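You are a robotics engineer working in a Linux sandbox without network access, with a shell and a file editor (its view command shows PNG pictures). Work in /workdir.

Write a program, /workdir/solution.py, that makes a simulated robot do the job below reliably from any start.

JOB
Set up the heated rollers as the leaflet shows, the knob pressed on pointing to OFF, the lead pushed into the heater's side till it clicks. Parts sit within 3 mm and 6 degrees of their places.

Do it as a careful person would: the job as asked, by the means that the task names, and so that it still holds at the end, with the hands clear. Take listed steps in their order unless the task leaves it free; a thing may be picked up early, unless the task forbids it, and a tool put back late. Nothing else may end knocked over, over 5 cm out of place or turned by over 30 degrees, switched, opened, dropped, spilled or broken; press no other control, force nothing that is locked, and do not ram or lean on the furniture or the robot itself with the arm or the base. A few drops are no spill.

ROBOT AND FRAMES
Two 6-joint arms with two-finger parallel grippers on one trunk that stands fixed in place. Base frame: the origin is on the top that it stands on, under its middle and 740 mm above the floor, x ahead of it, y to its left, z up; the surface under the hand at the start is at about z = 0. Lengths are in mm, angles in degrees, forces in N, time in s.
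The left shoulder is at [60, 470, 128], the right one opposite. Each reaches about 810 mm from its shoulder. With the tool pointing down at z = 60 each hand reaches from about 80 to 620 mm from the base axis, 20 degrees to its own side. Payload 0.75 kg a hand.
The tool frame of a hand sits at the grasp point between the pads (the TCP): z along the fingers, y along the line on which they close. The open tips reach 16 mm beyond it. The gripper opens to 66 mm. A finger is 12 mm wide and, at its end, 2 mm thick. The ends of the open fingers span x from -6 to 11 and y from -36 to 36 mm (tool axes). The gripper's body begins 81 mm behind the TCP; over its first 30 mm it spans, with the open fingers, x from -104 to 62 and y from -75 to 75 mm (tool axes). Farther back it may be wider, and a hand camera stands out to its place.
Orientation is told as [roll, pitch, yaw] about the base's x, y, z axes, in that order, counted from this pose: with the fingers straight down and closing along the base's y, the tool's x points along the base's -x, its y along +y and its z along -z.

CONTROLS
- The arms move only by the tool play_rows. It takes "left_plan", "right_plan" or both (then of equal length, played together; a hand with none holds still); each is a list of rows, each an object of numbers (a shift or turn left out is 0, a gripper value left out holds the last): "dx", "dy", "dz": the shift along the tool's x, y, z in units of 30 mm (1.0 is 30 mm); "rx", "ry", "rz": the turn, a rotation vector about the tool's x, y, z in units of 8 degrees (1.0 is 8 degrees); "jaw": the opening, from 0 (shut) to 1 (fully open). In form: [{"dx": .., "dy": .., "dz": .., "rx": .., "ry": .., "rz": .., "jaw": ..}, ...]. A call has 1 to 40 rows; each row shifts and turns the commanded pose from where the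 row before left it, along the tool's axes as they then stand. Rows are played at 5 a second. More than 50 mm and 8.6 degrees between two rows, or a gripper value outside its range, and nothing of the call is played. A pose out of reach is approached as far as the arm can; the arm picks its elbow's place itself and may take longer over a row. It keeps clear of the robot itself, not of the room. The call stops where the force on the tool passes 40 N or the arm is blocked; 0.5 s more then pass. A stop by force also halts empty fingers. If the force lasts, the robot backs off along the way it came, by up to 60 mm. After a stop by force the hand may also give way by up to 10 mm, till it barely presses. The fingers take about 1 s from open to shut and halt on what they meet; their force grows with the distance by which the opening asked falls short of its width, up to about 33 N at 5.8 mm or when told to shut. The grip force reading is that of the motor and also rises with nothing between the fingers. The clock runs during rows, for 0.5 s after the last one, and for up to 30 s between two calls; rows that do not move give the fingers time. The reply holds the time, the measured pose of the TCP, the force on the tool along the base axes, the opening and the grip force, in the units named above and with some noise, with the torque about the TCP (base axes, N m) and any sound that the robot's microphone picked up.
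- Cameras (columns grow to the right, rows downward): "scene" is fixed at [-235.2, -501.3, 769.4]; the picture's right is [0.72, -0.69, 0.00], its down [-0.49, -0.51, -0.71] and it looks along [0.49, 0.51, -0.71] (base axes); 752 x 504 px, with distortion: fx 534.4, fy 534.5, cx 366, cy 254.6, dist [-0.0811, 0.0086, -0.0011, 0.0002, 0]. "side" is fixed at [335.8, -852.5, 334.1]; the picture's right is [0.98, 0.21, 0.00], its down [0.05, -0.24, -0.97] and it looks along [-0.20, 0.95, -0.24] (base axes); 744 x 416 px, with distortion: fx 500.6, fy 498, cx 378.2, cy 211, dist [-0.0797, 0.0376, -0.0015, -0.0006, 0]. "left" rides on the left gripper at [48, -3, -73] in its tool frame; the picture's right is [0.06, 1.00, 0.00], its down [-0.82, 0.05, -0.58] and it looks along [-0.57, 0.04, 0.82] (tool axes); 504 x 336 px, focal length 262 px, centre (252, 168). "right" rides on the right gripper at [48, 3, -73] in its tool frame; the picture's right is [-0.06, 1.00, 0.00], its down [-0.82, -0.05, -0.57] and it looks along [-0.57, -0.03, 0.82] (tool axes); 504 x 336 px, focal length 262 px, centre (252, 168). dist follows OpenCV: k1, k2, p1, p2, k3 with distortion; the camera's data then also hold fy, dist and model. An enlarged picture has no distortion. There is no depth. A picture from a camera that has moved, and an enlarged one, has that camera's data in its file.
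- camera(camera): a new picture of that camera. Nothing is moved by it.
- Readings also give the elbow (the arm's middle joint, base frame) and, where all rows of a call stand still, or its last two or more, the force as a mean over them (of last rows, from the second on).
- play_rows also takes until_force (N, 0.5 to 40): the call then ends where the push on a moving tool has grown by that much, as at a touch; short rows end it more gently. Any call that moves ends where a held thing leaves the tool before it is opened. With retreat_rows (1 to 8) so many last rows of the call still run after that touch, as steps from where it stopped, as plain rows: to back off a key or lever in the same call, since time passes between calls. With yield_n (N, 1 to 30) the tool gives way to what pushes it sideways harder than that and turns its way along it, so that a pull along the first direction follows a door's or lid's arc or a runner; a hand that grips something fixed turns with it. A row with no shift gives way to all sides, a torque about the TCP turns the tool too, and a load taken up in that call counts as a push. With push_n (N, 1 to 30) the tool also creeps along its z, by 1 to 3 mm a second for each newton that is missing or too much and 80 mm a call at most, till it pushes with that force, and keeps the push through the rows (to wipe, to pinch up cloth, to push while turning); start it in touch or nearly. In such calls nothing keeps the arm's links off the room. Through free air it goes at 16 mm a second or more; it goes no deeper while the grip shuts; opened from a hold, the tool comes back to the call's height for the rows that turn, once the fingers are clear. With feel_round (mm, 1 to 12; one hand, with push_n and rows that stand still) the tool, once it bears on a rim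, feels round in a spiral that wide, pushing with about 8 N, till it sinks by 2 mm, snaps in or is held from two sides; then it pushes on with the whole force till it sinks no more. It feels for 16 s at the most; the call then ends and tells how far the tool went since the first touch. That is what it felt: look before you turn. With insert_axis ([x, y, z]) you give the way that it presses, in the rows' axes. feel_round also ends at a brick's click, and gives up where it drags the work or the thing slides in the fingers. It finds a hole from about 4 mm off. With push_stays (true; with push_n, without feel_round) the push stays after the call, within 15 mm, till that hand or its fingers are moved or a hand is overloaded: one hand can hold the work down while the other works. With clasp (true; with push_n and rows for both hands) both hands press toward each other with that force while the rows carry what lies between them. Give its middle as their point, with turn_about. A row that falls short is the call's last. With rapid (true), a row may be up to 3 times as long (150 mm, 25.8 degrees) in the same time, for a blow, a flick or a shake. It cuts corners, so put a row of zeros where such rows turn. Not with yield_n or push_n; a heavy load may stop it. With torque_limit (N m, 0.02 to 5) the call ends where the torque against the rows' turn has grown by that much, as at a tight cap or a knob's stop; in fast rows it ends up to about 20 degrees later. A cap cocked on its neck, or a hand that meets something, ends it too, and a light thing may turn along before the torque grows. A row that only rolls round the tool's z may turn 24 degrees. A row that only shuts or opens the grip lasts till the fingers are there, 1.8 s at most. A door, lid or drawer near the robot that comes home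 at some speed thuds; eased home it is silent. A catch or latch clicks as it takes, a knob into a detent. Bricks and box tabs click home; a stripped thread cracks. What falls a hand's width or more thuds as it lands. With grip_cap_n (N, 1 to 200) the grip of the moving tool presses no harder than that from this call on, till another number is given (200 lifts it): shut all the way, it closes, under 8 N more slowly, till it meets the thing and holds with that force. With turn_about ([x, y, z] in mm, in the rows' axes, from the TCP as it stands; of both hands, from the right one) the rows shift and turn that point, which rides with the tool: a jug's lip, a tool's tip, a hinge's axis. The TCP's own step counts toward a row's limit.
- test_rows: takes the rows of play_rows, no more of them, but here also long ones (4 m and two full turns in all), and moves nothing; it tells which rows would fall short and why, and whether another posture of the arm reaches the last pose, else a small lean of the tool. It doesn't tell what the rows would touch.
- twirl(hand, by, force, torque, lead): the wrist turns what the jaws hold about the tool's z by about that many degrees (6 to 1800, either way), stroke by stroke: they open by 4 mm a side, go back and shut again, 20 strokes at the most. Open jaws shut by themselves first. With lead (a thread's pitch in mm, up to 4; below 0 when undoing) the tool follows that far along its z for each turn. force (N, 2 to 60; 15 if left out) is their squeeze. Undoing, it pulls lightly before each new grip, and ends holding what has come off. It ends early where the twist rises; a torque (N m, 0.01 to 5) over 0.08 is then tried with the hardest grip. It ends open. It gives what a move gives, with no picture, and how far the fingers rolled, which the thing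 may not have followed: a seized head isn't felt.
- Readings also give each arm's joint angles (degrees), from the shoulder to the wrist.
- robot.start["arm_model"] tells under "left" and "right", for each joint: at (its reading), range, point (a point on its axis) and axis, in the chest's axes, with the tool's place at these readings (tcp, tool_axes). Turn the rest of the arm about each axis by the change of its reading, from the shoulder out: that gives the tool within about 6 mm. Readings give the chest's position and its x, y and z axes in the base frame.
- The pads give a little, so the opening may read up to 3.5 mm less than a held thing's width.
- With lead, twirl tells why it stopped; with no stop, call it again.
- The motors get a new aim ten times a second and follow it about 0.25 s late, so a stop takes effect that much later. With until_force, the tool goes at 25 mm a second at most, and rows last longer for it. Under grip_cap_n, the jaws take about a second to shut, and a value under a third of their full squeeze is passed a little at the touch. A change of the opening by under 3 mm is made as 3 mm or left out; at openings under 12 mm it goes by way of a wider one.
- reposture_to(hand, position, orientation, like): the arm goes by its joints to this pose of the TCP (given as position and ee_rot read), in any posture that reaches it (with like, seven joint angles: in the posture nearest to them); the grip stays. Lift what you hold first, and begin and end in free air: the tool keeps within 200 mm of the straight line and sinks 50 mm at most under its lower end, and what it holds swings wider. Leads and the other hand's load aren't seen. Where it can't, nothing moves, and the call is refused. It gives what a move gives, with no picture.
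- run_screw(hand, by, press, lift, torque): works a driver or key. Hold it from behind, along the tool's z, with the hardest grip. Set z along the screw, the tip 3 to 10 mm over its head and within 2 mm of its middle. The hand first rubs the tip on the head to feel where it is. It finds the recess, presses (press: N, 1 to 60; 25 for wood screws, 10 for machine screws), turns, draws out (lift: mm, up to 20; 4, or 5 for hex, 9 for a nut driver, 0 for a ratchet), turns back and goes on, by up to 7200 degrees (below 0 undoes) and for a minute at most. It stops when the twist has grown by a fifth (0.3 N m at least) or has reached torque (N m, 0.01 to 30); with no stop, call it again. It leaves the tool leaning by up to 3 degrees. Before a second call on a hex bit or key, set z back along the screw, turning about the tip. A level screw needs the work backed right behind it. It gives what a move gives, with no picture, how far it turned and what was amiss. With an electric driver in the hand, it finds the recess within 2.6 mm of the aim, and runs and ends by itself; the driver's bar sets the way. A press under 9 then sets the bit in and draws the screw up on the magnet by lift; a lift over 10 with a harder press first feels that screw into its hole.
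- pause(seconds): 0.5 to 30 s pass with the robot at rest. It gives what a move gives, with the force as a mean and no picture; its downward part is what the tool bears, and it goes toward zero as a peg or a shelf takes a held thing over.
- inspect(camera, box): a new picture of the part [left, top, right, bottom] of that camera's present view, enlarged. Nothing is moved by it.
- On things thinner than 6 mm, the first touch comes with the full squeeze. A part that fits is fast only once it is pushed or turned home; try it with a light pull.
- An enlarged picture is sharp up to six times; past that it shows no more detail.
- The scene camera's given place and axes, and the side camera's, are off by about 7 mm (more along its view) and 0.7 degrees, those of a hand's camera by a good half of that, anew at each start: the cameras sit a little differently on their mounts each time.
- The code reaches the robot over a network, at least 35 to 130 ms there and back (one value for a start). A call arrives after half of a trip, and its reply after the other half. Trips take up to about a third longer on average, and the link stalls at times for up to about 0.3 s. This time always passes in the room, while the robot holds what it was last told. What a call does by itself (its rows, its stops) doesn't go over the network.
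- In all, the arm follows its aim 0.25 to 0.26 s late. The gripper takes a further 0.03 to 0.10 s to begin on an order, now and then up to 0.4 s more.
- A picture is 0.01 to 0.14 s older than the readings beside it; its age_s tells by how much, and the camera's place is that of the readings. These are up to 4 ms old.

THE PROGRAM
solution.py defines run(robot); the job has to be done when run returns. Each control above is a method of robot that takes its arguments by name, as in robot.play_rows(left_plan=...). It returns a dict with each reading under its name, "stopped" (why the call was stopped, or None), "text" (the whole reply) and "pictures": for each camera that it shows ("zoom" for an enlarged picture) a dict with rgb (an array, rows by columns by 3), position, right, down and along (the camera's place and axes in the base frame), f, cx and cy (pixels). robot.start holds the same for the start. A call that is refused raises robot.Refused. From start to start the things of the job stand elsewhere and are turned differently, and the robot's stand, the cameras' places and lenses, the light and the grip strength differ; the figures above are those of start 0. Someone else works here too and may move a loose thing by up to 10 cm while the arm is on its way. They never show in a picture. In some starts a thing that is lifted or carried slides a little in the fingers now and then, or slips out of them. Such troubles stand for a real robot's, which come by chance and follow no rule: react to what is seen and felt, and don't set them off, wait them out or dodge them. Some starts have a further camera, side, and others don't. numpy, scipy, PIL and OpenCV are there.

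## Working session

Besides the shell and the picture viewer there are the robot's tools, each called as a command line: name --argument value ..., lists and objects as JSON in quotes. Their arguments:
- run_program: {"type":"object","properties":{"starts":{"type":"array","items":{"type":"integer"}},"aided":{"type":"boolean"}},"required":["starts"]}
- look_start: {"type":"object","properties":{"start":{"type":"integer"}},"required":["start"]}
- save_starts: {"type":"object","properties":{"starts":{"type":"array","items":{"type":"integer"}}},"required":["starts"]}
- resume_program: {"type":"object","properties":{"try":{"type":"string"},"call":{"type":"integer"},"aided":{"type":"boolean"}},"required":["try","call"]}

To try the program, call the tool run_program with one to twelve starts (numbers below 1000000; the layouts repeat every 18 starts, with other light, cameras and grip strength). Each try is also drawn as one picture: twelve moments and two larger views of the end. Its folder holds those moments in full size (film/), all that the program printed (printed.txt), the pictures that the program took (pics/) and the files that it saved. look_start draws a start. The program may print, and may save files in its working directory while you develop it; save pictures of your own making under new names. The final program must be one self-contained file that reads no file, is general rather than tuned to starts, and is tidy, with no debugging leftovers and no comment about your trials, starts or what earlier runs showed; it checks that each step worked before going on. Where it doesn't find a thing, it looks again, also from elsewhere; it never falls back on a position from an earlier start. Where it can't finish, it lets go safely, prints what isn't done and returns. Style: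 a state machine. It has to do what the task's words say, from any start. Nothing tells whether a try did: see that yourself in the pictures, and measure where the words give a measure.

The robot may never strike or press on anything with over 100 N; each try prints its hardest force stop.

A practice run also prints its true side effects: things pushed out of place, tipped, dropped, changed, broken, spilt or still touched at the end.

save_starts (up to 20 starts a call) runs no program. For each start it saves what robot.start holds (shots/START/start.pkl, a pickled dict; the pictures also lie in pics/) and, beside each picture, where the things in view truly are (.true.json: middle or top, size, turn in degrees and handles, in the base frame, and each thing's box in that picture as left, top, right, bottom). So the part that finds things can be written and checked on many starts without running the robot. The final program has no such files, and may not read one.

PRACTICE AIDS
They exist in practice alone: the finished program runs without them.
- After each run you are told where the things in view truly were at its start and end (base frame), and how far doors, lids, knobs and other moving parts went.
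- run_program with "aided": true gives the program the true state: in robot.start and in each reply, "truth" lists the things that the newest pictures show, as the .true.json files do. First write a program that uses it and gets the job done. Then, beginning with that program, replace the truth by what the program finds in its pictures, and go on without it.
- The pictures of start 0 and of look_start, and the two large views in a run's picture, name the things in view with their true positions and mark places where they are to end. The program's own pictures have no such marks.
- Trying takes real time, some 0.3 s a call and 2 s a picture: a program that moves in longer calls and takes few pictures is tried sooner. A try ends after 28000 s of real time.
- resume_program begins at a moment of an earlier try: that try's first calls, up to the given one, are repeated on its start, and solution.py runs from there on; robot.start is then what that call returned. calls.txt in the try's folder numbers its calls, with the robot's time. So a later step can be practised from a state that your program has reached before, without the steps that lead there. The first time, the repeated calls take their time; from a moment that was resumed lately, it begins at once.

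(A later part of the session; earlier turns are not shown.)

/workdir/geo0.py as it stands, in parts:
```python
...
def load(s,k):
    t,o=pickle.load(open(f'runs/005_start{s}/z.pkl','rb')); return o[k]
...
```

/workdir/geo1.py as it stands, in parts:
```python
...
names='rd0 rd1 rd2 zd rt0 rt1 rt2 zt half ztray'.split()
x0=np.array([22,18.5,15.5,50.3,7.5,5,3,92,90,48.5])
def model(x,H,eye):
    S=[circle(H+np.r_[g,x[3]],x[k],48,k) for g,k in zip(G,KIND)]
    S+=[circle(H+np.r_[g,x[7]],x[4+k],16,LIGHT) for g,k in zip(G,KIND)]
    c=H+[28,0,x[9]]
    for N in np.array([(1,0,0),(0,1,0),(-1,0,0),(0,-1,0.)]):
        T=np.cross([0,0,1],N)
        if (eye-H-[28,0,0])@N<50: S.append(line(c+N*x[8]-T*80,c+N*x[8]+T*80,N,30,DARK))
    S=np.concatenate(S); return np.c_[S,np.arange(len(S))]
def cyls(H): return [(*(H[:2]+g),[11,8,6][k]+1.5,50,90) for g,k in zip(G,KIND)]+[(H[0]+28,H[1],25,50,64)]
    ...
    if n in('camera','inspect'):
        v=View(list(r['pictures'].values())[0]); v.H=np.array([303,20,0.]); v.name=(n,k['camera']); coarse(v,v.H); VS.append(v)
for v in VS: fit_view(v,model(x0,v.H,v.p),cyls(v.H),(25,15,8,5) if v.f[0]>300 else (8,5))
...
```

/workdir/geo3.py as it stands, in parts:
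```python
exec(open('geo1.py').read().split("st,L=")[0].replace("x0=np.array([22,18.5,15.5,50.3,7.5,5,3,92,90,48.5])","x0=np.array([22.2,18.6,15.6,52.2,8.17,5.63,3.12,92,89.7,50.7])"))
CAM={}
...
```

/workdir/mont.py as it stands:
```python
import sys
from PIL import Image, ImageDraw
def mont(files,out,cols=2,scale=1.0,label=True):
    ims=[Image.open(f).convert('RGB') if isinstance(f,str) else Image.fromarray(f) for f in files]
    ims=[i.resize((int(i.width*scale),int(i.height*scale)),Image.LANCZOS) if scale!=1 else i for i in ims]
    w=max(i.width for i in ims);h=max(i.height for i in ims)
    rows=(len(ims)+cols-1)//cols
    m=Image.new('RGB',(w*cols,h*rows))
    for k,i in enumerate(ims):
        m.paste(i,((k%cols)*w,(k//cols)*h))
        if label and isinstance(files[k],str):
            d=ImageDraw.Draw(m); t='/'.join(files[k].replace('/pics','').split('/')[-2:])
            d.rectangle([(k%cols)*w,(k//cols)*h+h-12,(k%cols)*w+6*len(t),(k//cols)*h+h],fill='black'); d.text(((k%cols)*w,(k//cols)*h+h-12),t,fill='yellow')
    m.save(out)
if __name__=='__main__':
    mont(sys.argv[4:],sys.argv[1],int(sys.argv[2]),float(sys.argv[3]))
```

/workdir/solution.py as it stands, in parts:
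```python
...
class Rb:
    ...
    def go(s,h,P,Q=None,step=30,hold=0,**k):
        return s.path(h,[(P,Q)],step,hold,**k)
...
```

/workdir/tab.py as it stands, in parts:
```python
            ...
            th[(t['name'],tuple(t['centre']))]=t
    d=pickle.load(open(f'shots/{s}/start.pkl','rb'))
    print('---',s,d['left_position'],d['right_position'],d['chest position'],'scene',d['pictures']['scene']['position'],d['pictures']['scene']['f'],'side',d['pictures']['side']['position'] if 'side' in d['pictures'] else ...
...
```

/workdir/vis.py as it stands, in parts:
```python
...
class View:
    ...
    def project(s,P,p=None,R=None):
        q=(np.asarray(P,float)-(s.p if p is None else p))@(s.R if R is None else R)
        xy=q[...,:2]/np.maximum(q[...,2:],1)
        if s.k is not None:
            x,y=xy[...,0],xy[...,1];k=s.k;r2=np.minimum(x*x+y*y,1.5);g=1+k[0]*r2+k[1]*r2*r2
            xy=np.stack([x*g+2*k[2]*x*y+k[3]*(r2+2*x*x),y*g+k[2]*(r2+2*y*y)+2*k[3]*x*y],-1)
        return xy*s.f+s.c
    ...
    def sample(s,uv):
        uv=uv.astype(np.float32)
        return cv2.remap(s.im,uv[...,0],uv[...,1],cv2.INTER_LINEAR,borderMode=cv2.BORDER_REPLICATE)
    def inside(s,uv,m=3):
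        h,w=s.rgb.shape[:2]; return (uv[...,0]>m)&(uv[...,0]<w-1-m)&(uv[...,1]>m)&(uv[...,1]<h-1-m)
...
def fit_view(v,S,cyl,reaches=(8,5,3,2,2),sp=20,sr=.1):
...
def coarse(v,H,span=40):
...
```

View /workdir/v/m.png

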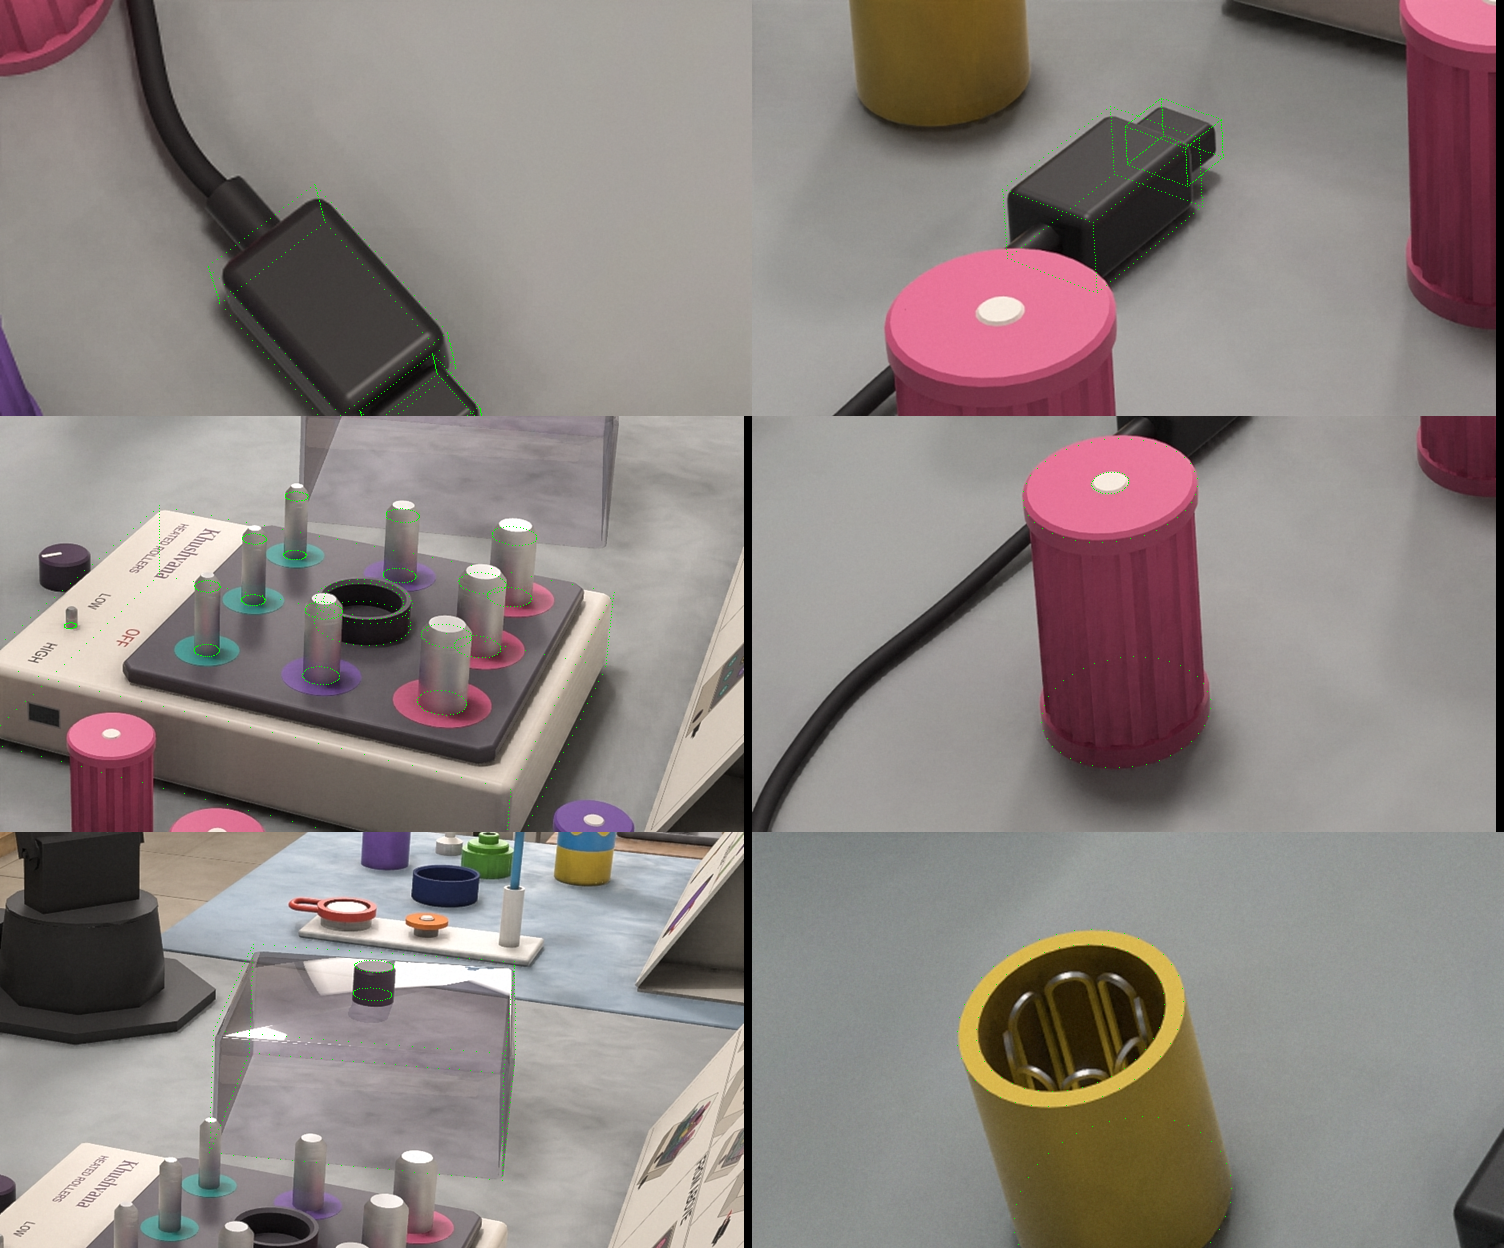

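```bash
cd /workdir
mkdir -p src; cat > src/a_base.py <<'E'
"""Sets up the heated roller set in the leaflet's order: pin cup, large, medium and small
rollers, knob, cover, lead.

The heater's known shape is the measuring rule: the scene camera and both arms are calibrated
on it, and every part is measured with the hand's camera before it is gripped, while it is
held and after it is let go. Lengths are in mm; angles are in radians unless called degrees.
"""
from collections import namedtuple

import cv2
import numpy as np
from scipy.spatial.transform import Rotation

DEG = np.pi / 180
UP = np.array([0.0, 0.0, 1.0])


# ---------------------------------------------------------------- poses

def rot(vector):
    return cv2.Rodrigues(np.array(vector, float))[0]


def rotvec(matrix):
    return Rotation.from_matrix(matrix).as_rotvec()


def pose(position=(0, 0, 0), axes=None):
    result = np.eye(4)
    result[:3, 3] = position
    if axes is not None:
        result[:3, :3] = axes
    return result


def flat(x, y, z=0.0, yaw=0.0):
    return pose((x, y, z), rot((0, 0, yaw)))


def twist(vector):
    return pose(vector[:3], rot(vector[3:]))


def untwist(frame):
    return np.r_[frame[:3, 3], rotvec(frame[:3, :3])]


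def inverse(frame):
    return pose(-frame[:3, :3].T @ frame[:3, 3], frame[:3, :3].T)


def apply(frame, points):
    return np.asarray(points, float) @ frame[:3, :3].T + frame[:3, 3]


def shifted(frame, by):
    return pose(frame[:3, 3] + by, frame[:3, :3])


def at_height(frame, z):
    return shifted(frame, UP * (z - frame[2, 3]))


def yaw_of(frame):
    return np.arctan2(frame[1, 0], frame[0, 0])


def lean_of(frame):
    return np.arccos(np.clip(frame[2, 2], -1, 1))


def wrap(angle, period=2 * np.pi):
    return (angle + period / 2) % period - period / 2


def length(vector):
    return float(np.linalg.norm(vector))


def tool_pose(position, yaw, tilt):
    """Fingers down and closing level, their tips leaning by tilt toward the heading yaw."""
    return pose(position, rot((0, 0, yaw)) @ rot((0, np.pi - tilt, 0)))


E
cat > src/b_shapes.py <<'E'
# ---------------------------------------------------------------- shapes of the things

PINK, PURPLE, TEAL, YELLOW, MAUVE, TINT, DARK, LIGHT = range(8)

# A convex shape, as its corner points, whose inside stands out in one colour channel.
Shape = namedtuple("Shape", "points channel")
# solids share one silhouette, marks are patches on them, screens only hide what lies behind.
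Model = namedtuple("Model", "solids marks screens")


def lathe(profile, centre=(0, 0), sides=48):
    angle = np.arange(sides) * 2 * np.pi / sides
    return np.concatenate([np.c_[centre[0] + r * np.cos(angle), centre[1] + r * np.sin(angle),
                                 np.full(sides, z)] for r, z in profile])


def block(low, high, rounding=0.0):
    low, high = np.array(low, float) + rounding, np.array(high, float) - rounding
    bulge = np.array([(1, 0, 0), (0, 1, 0), (0, 0, 1), (1, 1, 0), (1, 0, 1), (0, 1, 1), (1, 1, 1)])
    bulge = rounding * bulge / np.linalg.norm(bulge, axis=1)[:, None]
    signs = np.array(list(np.ndindex(2, 2, 2))) * 2 - 1
    return np.unique(np.concatenate([np.where(s > 0, high, low) + s * bulge for s in signs]), axis=0)


# The heater's frame: origin under its middle, x toward the large posts.
BODY_HALF, BODY_TOP, TRAY_TOP, POST_TOP = (130, 102), 44, 52, 92
TRAY = (28, 0)
SPINDLE = (-107, -50)
INLET = (-95, -102, 24)
POSTS = {PINK: [(86, 58), (86, 0), (86, -58)], PURPLE: [(28, 58), (28, -58)],
         TEAL: [(-30, 58), (-30, 0), (-30, -58)]}
DISC_RADIUS = {PINK: 22.2, PURPLE: 18.6, TEAL: 15.6}
POST_RADIUS = {PINK: 11.2, PURPLE: 8.7, TEAL: 6.2}


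def heater_model():
    corners = [(TRAY[0] + sx * a, sy * b, 50.7) for sx in (-1, 1) for sy in (-1, 1)
               for a, b in ((89.7, 83), (83, 89.7))]
    marks = [Shape(np.array(corners), DARK),
             Shape(block(np.subtract(INLET, (8.6, 0.3, 4.9)), np.add(INLET, (8.6, -0.3, 4.9))), DARK)]
    screens = [lathe([(24, TRAY_TOP), (24, 66)], TRAY, 12),
               block((TRAY[0] - 87, -87, 30), (TRAY[0] + 87, 87, 30))]
    screens = screens[:1]
    for colour, places in POSTS.items():
        r = POST_RADIUS[colour]
        for place in places:
            marks.append(Shape(lathe([(DISC_RADIUS[colour], TRAY_TOP + 0.2)], place), colour))
            marks.append(Shape(lathe([(r - 3.05, POST_TOP)], place, 24), LIGHT))
            screens.append(lathe([(r + 1, TRAY_TOP), (r + 1, POST_TOP - 2)], place, 12))
    return Model([], marks, screens)


HEATER = heater_model()
E
cat > t_col.py <<'E'
exec(open('src/a_base.py').read())
import pickle,json,glob
from vis import View,coarse,fit_view
src=open('geo1.py').read().split("VS=[]")[0].replace("x0=np.array([22,18.5,15.5,50.3,7.5,5,3,92,90,48.5])","x0=np.array([22.2,18.6,15.6,52.2,8.17,5.63,3.12,92,89.7,50.7])"); exec(src)
import collections
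C=collections.defaultdict(list)
for s in range(18):
    d=pickle.load(open(f'shots/{s}/start.pkl','rb'))
    for cam in('scene','side','left','right'):
        v=View(d['pictures'][cam])
        g=np.stack(np.meshgrid(np.arange(50,500,8),np.arange(-400,400,8),[0]),-1).reshape(-1,1,3); uv=v.project(g); c=v.sample(uv)[v.inside(uv)]
        if len(c)<50: continue
        L=c.sum(1); c=c[(L>np.percentile(L,45))&(L<np.percentile(L,85))&(np.ptp(c,axis=1)<.25*c.max(1))]; w=np.median(c,0); C['wb_'+cam].append(np.r_[w/w.mean(),w.mean()/255])
        if cam in('left','right') or s in(2,3,12): continue
        th=json.load(open(f'shots/{s}/pics/000_{cam}.true.json'))['things']
        H=[t for t in th if t['name']=='roller heater']
        if not H: continue
        H=np.array(H[0]['centre'])*[1,1,0]
        try: coarse(v,H,8); _,_,_,r=fit_view(v,model(x0,H,v.p),cyls(H),(3,2),sp=.5,sr=.003)
        except Exception: continue
        if cam=='side': continue
        for t in th:
            if 'size' not in t or t['name'] in('roller heater','wooden rest'): continue
            P=np.array(t['centre']); 
            if 'roller' in t['name'] and 'leaf' not in t['name']: Ps={'top':P+[0,8,31],'side':P}
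            elif 'cover' in t['name']: Ps={'knob':P+[0,0,42],'':P+[30,30,0]}
            else: Ps={'':P}
            for k,P in Ps.items():
                c=v.sample(v.project(P[None,None]))[0,0]/w*128; C[t['name']+k].append(np.r_[c/(c.sum()+20),c.mean()/128])
np.set_printoptions(precision=3)
for k,v in C.items(): v=np.array(v); print(k.ljust(26),len(v),*np.percentile(v,[10,50,90],axis=0))
E
python3 t_col.py
```

```text
wb_scene                   18 [0.984 1.    0.952 0.534] [1.008 1.003 0.99  0.594] [1.035 1.019 1.008 0.683]
large heated rollertop     45 [0.405 0.209 0.283 0.87 ] [0.433 0.223 0.296 1.017] [0.45  0.246 0.31  1.146]
large heated rollerside    45 [0.435 0.177 0.263 0.426] [0.449 0.192 0.273 0.566] [0.463 0.214 0.294 0.903]
medium heated rollertop    30 [0.307 0.22  0.374 0.683] [0.312 0.232 0.398 0.865] [0.316 0.262 0.413 0.975]
medium heated rollerside   30 [0.281 0.185 0.388 0.31 ] [0.294 0.2   0.403 0.429] [0.307 0.224 0.413 0.737]
small heated rollertop     45 [0.179 0.35  0.341 0.656] [0.204 0.371 0.362 0.873] [0.255 0.384 0.376 1.018]
small heated rollerside    45 [0.122 0.37  0.357 0.344] [0.141 0.38  0.365 0.396] [0.165 0.391 0.379 0.641]
pin cup                    15 [0.403 0.348 0.119 0.474] [0.436 0.355 0.125 0.613] [0.449 0.361 0.186 0.929]
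clear coverknob            15 [0.313 0.247 0.307 0.401] [0.322 0.26  0.322 0.491] [0.327 0.279 0.333 0.59 ]
clear cover                15 [0.303 0.241 0.301 0.329] [0.315 0.286 0.314 0.437] [0.32  0.313 0.323 1.023]
heat knob                  15 [0.299 0.25  0.32  0.458] [0.326 0.273 0.327 0.557] [0.329 0.297 0.333 0.94 ]
lead connector             15 [0.29  0.283 0.289 0.346] [0.3   0.289 0.291 0.382] [0.306 0.3   0.307 0.509]
roller leaflet             9 [0.3   0.305 0.291 0.453] [0.328 0.322 0.304 1.284] [0.336 0.324 0.314 1.354]
wide-tooth comb            13 [0.175 0.25  0.257 0.213] [0.255 0.271 0.315 0.362] [0.313 0.308 0.445 0.726]
wb_side                    18 [0.977 0.996 0.945 0.473] [1.02  1.004 0.979 0.605] [1.048 1.015 1.02  0.656]
wb_left                    18 [0.985 0.985 0.937 0.452] [1.015 1.005 0.98  0.505] [1.057 1.015 1.013 0.586]
wb_right                   18 [0.97  0.998 0.941 0.48 ] [1.011 1.008 0.978 0.568] [1.052 1.022 1.014 0.649]
mains plug                 3 [0.316 0.273 0.208 0.227] [0.34  0.301 0.218 0.334] [0.355 0.304 0.233 0.377]
```

```bash
cd /workdir && ls -la && ls src runs && cat src/a_base.py src/b_shapes.py
```

```text
total 112
drwxr-xr-x  8 agent agent 4096 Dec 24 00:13 .
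drwxr-xr-x 22 root  root  4096 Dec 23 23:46 ..
-rw-r--r--  1 agent agent  708 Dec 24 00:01 an1.py
-rw-r--r--  1 agent agent  976 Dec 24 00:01 an2.py
-rw-r--r--  1 agent agent 1908 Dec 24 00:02 an3.py
-rw-r--r--  1 agent agent 2819 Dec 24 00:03 an4.py
-rw-r--r--  1 agent agent 1061 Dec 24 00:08 an5.py
-rw-r--r--  1 agent agent  558 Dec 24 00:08 an6.py
-rw-r--r--  1 agent agent  370 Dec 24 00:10 an7.py
-rw-r--r--  1 agent agent 1995 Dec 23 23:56 exp_base.py
-rw-r--r--  1 agent agent 2147 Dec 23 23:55 geo0.py
-rw-r--r--  1 agent agent 2395 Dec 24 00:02 geo1.py
-rw-r--r--  1 agent agent  959 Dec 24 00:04 geo2.py
-rw-r--r--  1 agent agent 2443 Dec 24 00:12 geo3.py
-rw-r--r--  1 agent agent 1133 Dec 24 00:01 kin.py
-rw-r--r--  1 agent agent  913 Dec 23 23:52 mont.py
drwxr-xr-x  2 agent agent 4096 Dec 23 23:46 pics
drwxr-xr-x 15 agent agent 4096 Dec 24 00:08 runs
drwxr-xr-x 20 agent agent 4096 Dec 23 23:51 shots
-rw-r--r--  1 agent agent 2753 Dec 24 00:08 solution.py
drwxr-xr-x  2 agent agent 4096 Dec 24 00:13 src
drwxr-xr-x  3 agent agent 4096 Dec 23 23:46 start0
-rw-r--r--  1 agent agent 1898 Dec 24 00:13 t_col.py
-rw-r--r--  1 agent agent  795 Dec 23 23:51 tab.py
drwxr-xr-x  2 agent agent 4096 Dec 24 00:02 v
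-rw-r--r--  1 agent agent 5166 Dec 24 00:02 vis.py
runs:
002_start7
003_start7
004_start0
004_start13
004_start15
004_start2
005_start13
005_start2
005_start7
006_start4
007_start2
007_start7
008_start7

src:
a_base.py
b_shapes.py
"""Sets up the heated roller set in the leaflet's order: pin cup, large, medium and small
rollers, knob, cover, lead.

The heater's known shape is the measuring rule: the scene camera and both arms are calibrated
on it, and every part is measured with the hand's camera before it is gripped, while it is
held and after it is let go. Lengths are in mm; angles are in radians unless called degrees.
"""
from collections import namedtuple

import cv2
import numpy as np
from scipy.spatial.transform import Rotation

DEG = np.pi / 180
UP = np.array([0.0, 0.0, 1.0])


# ---------------------------------------------------------------- poses

def rot(vector):
    return cv2.Rodrigues(np.array(vector, float))[0]


def rotvec(matrix):
    return Rotation.from_matrix(matrix).as_rotvec()


def pose(position=(0, 0, 0), axes=None):
    result = np.eye(4)
    result[:3, 3] = position
    if axes is not None:
        result[:3, :3] = axes
    return result


def flat(x, y, z=0.0, yaw=0.0):
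    return pose((x, y, z), rot((0, 0, yaw)))


def twist(vector):
    return pose(vector[:3], rot(vector[3:]))


def untwist(frame):
    return np.r_[frame[:3, 3], rotvec(frame[:3, :3])]


def inverse(frame):
    return pose(-frame[:3, :3].T @ frame[:3, 3], frame[:3, :3].T)


def apply(frame, points):
    return np.asarray(points, float) @ frame[:3, :3].T + frame[:3, 3]


def shifted(frame, by):
    return pose(frame[:3, 3] + by, frame[:3, :3])


def at_height(frame, z):
    return shifted(frame, UP * (z - frame[2, 3]))


def yaw_of(frame):
    return np.arctan2(frame[1, 0], frame[0, 0])


def lean_of(frame):
    return np.arccos(np.clip(frame[2, 2], -1, 1))


def wrap(angle, period=2 * np.pi):
    return (angle + period / 2) % period - period / 2


def length(vector):
    return float(np.linalg.norm(vector))


def tool_pose(position, yaw, tilt):
    """Fingers down and closing level, their tips leaning by tilt toward the heading yaw."""
    return pose(position, rot((0, 0, yaw)) @ rot((0, np.pi - tilt, 0)))


# ---------------------------------------------------------------- shapes of the things

PINK, PURPLE, TEAL, YELLOW, MAUVE, TINT, DARK, LIGHT = range(8)

# A convex shape, as its corner points, whose inside stands out in one colour channel.
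Shape = namedtuple("Shape", "points channel")
# solids share one silhouette, marks are patches on them, screens only hide what lies behind.
Model = namedtuple("Model", "solids marks screens")


def lathe(profile, centre=(0, 0), sides=48):
    angle = np.arange(sides) * 2 * np.pi / sides
    return np.concatenate([np.c_[centre[0] + r * np.cos(angle), centre[1] + r * np.sin(angle),
                                 np.full(sides, z)] for r, z in profile])


def block(low, high, rounding=0.0):
    low, high = np.array(low, float) + rounding, np.array(high, float) - rounding
    bulge = np.array([(1, 0, 0), (0, 1, 0), (0, 0, 1), (1, 1, 0), (1, 0, 1), (0, 1, 1), (1, 1, 1)])
    bulge = rounding * bulge / np.linalg.norm(bulge, axis=1)[:, None]
    signs = np.array(list(np.ndindex(2, 2, 2))) * 2 - 1
    return np.unique(np.concatenate([np.where(s > 0, high, low) + s * bulge for s in signs]), axis=0)


# The heater's frame: origin under its middle, x toward the large posts.
BODY_HALF, BODY_TOP, TRAY_TOP, POST_TOP = (130, 102), 44, 52, 92
TRAY = (28, 0)
SPINDLE = (-107, -50)
INLET = (-95, -102, 24)
POSTS = {PINK: [(86, 58), (86, 0), (86, -58)], PURPLE: [(28, 58), (28, -58)],
         TEAL: [(-30, 58), (-30, 0), (-30, -58)]}
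DISC_RADIUS = {PINK: 22.2, PURPLE: 18.6, TEAL: 15.6}
POST_RADIUS = {PINK: 11.2, PURPLE: 8.7, TEAL: 6.2}


def heater_model():
    corners = [(TRAY[0] + sx * a, sy * b, 50.7) for sx in (-1, 1) for sy in (-1, 1)
               for a, b in ((89.7, 83), (83, 89.7))]
    marks = [Shape(np.array(corners), DARK),
             Shape(block(np.subtract(INLET, (8.6, 0.3, 4.9)), np.add(INLET, (8.6, -0.3, 4.9))), DARK)]
    screens = [lathe([(24, TRAY_TOP), (24, 66)], TRAY, 12),
               block((TRAY[0] - 87, -87, 30), (TRAY[0] + 87, 87, 30))]
    screens = screens[:1]
    for colour, places in POSTS.items():
        r = POST_RADIUS[colour]
        for place in places:
            marks.append(Shape(lathe([(DISC_RADIUS[colour], TRAY_TOP + 0.2)], place), colour))
            marks.append(Shape(lathe([(r - 3.05, POST_TOP)], place, 24), LIGHT))
            screens.append(lathe([(r + 1, TRAY_TOP), (r + 1, POST_TOP - 2)], place, 12))
    return Model([], marks, screens)


HEATER = heater_model()
```

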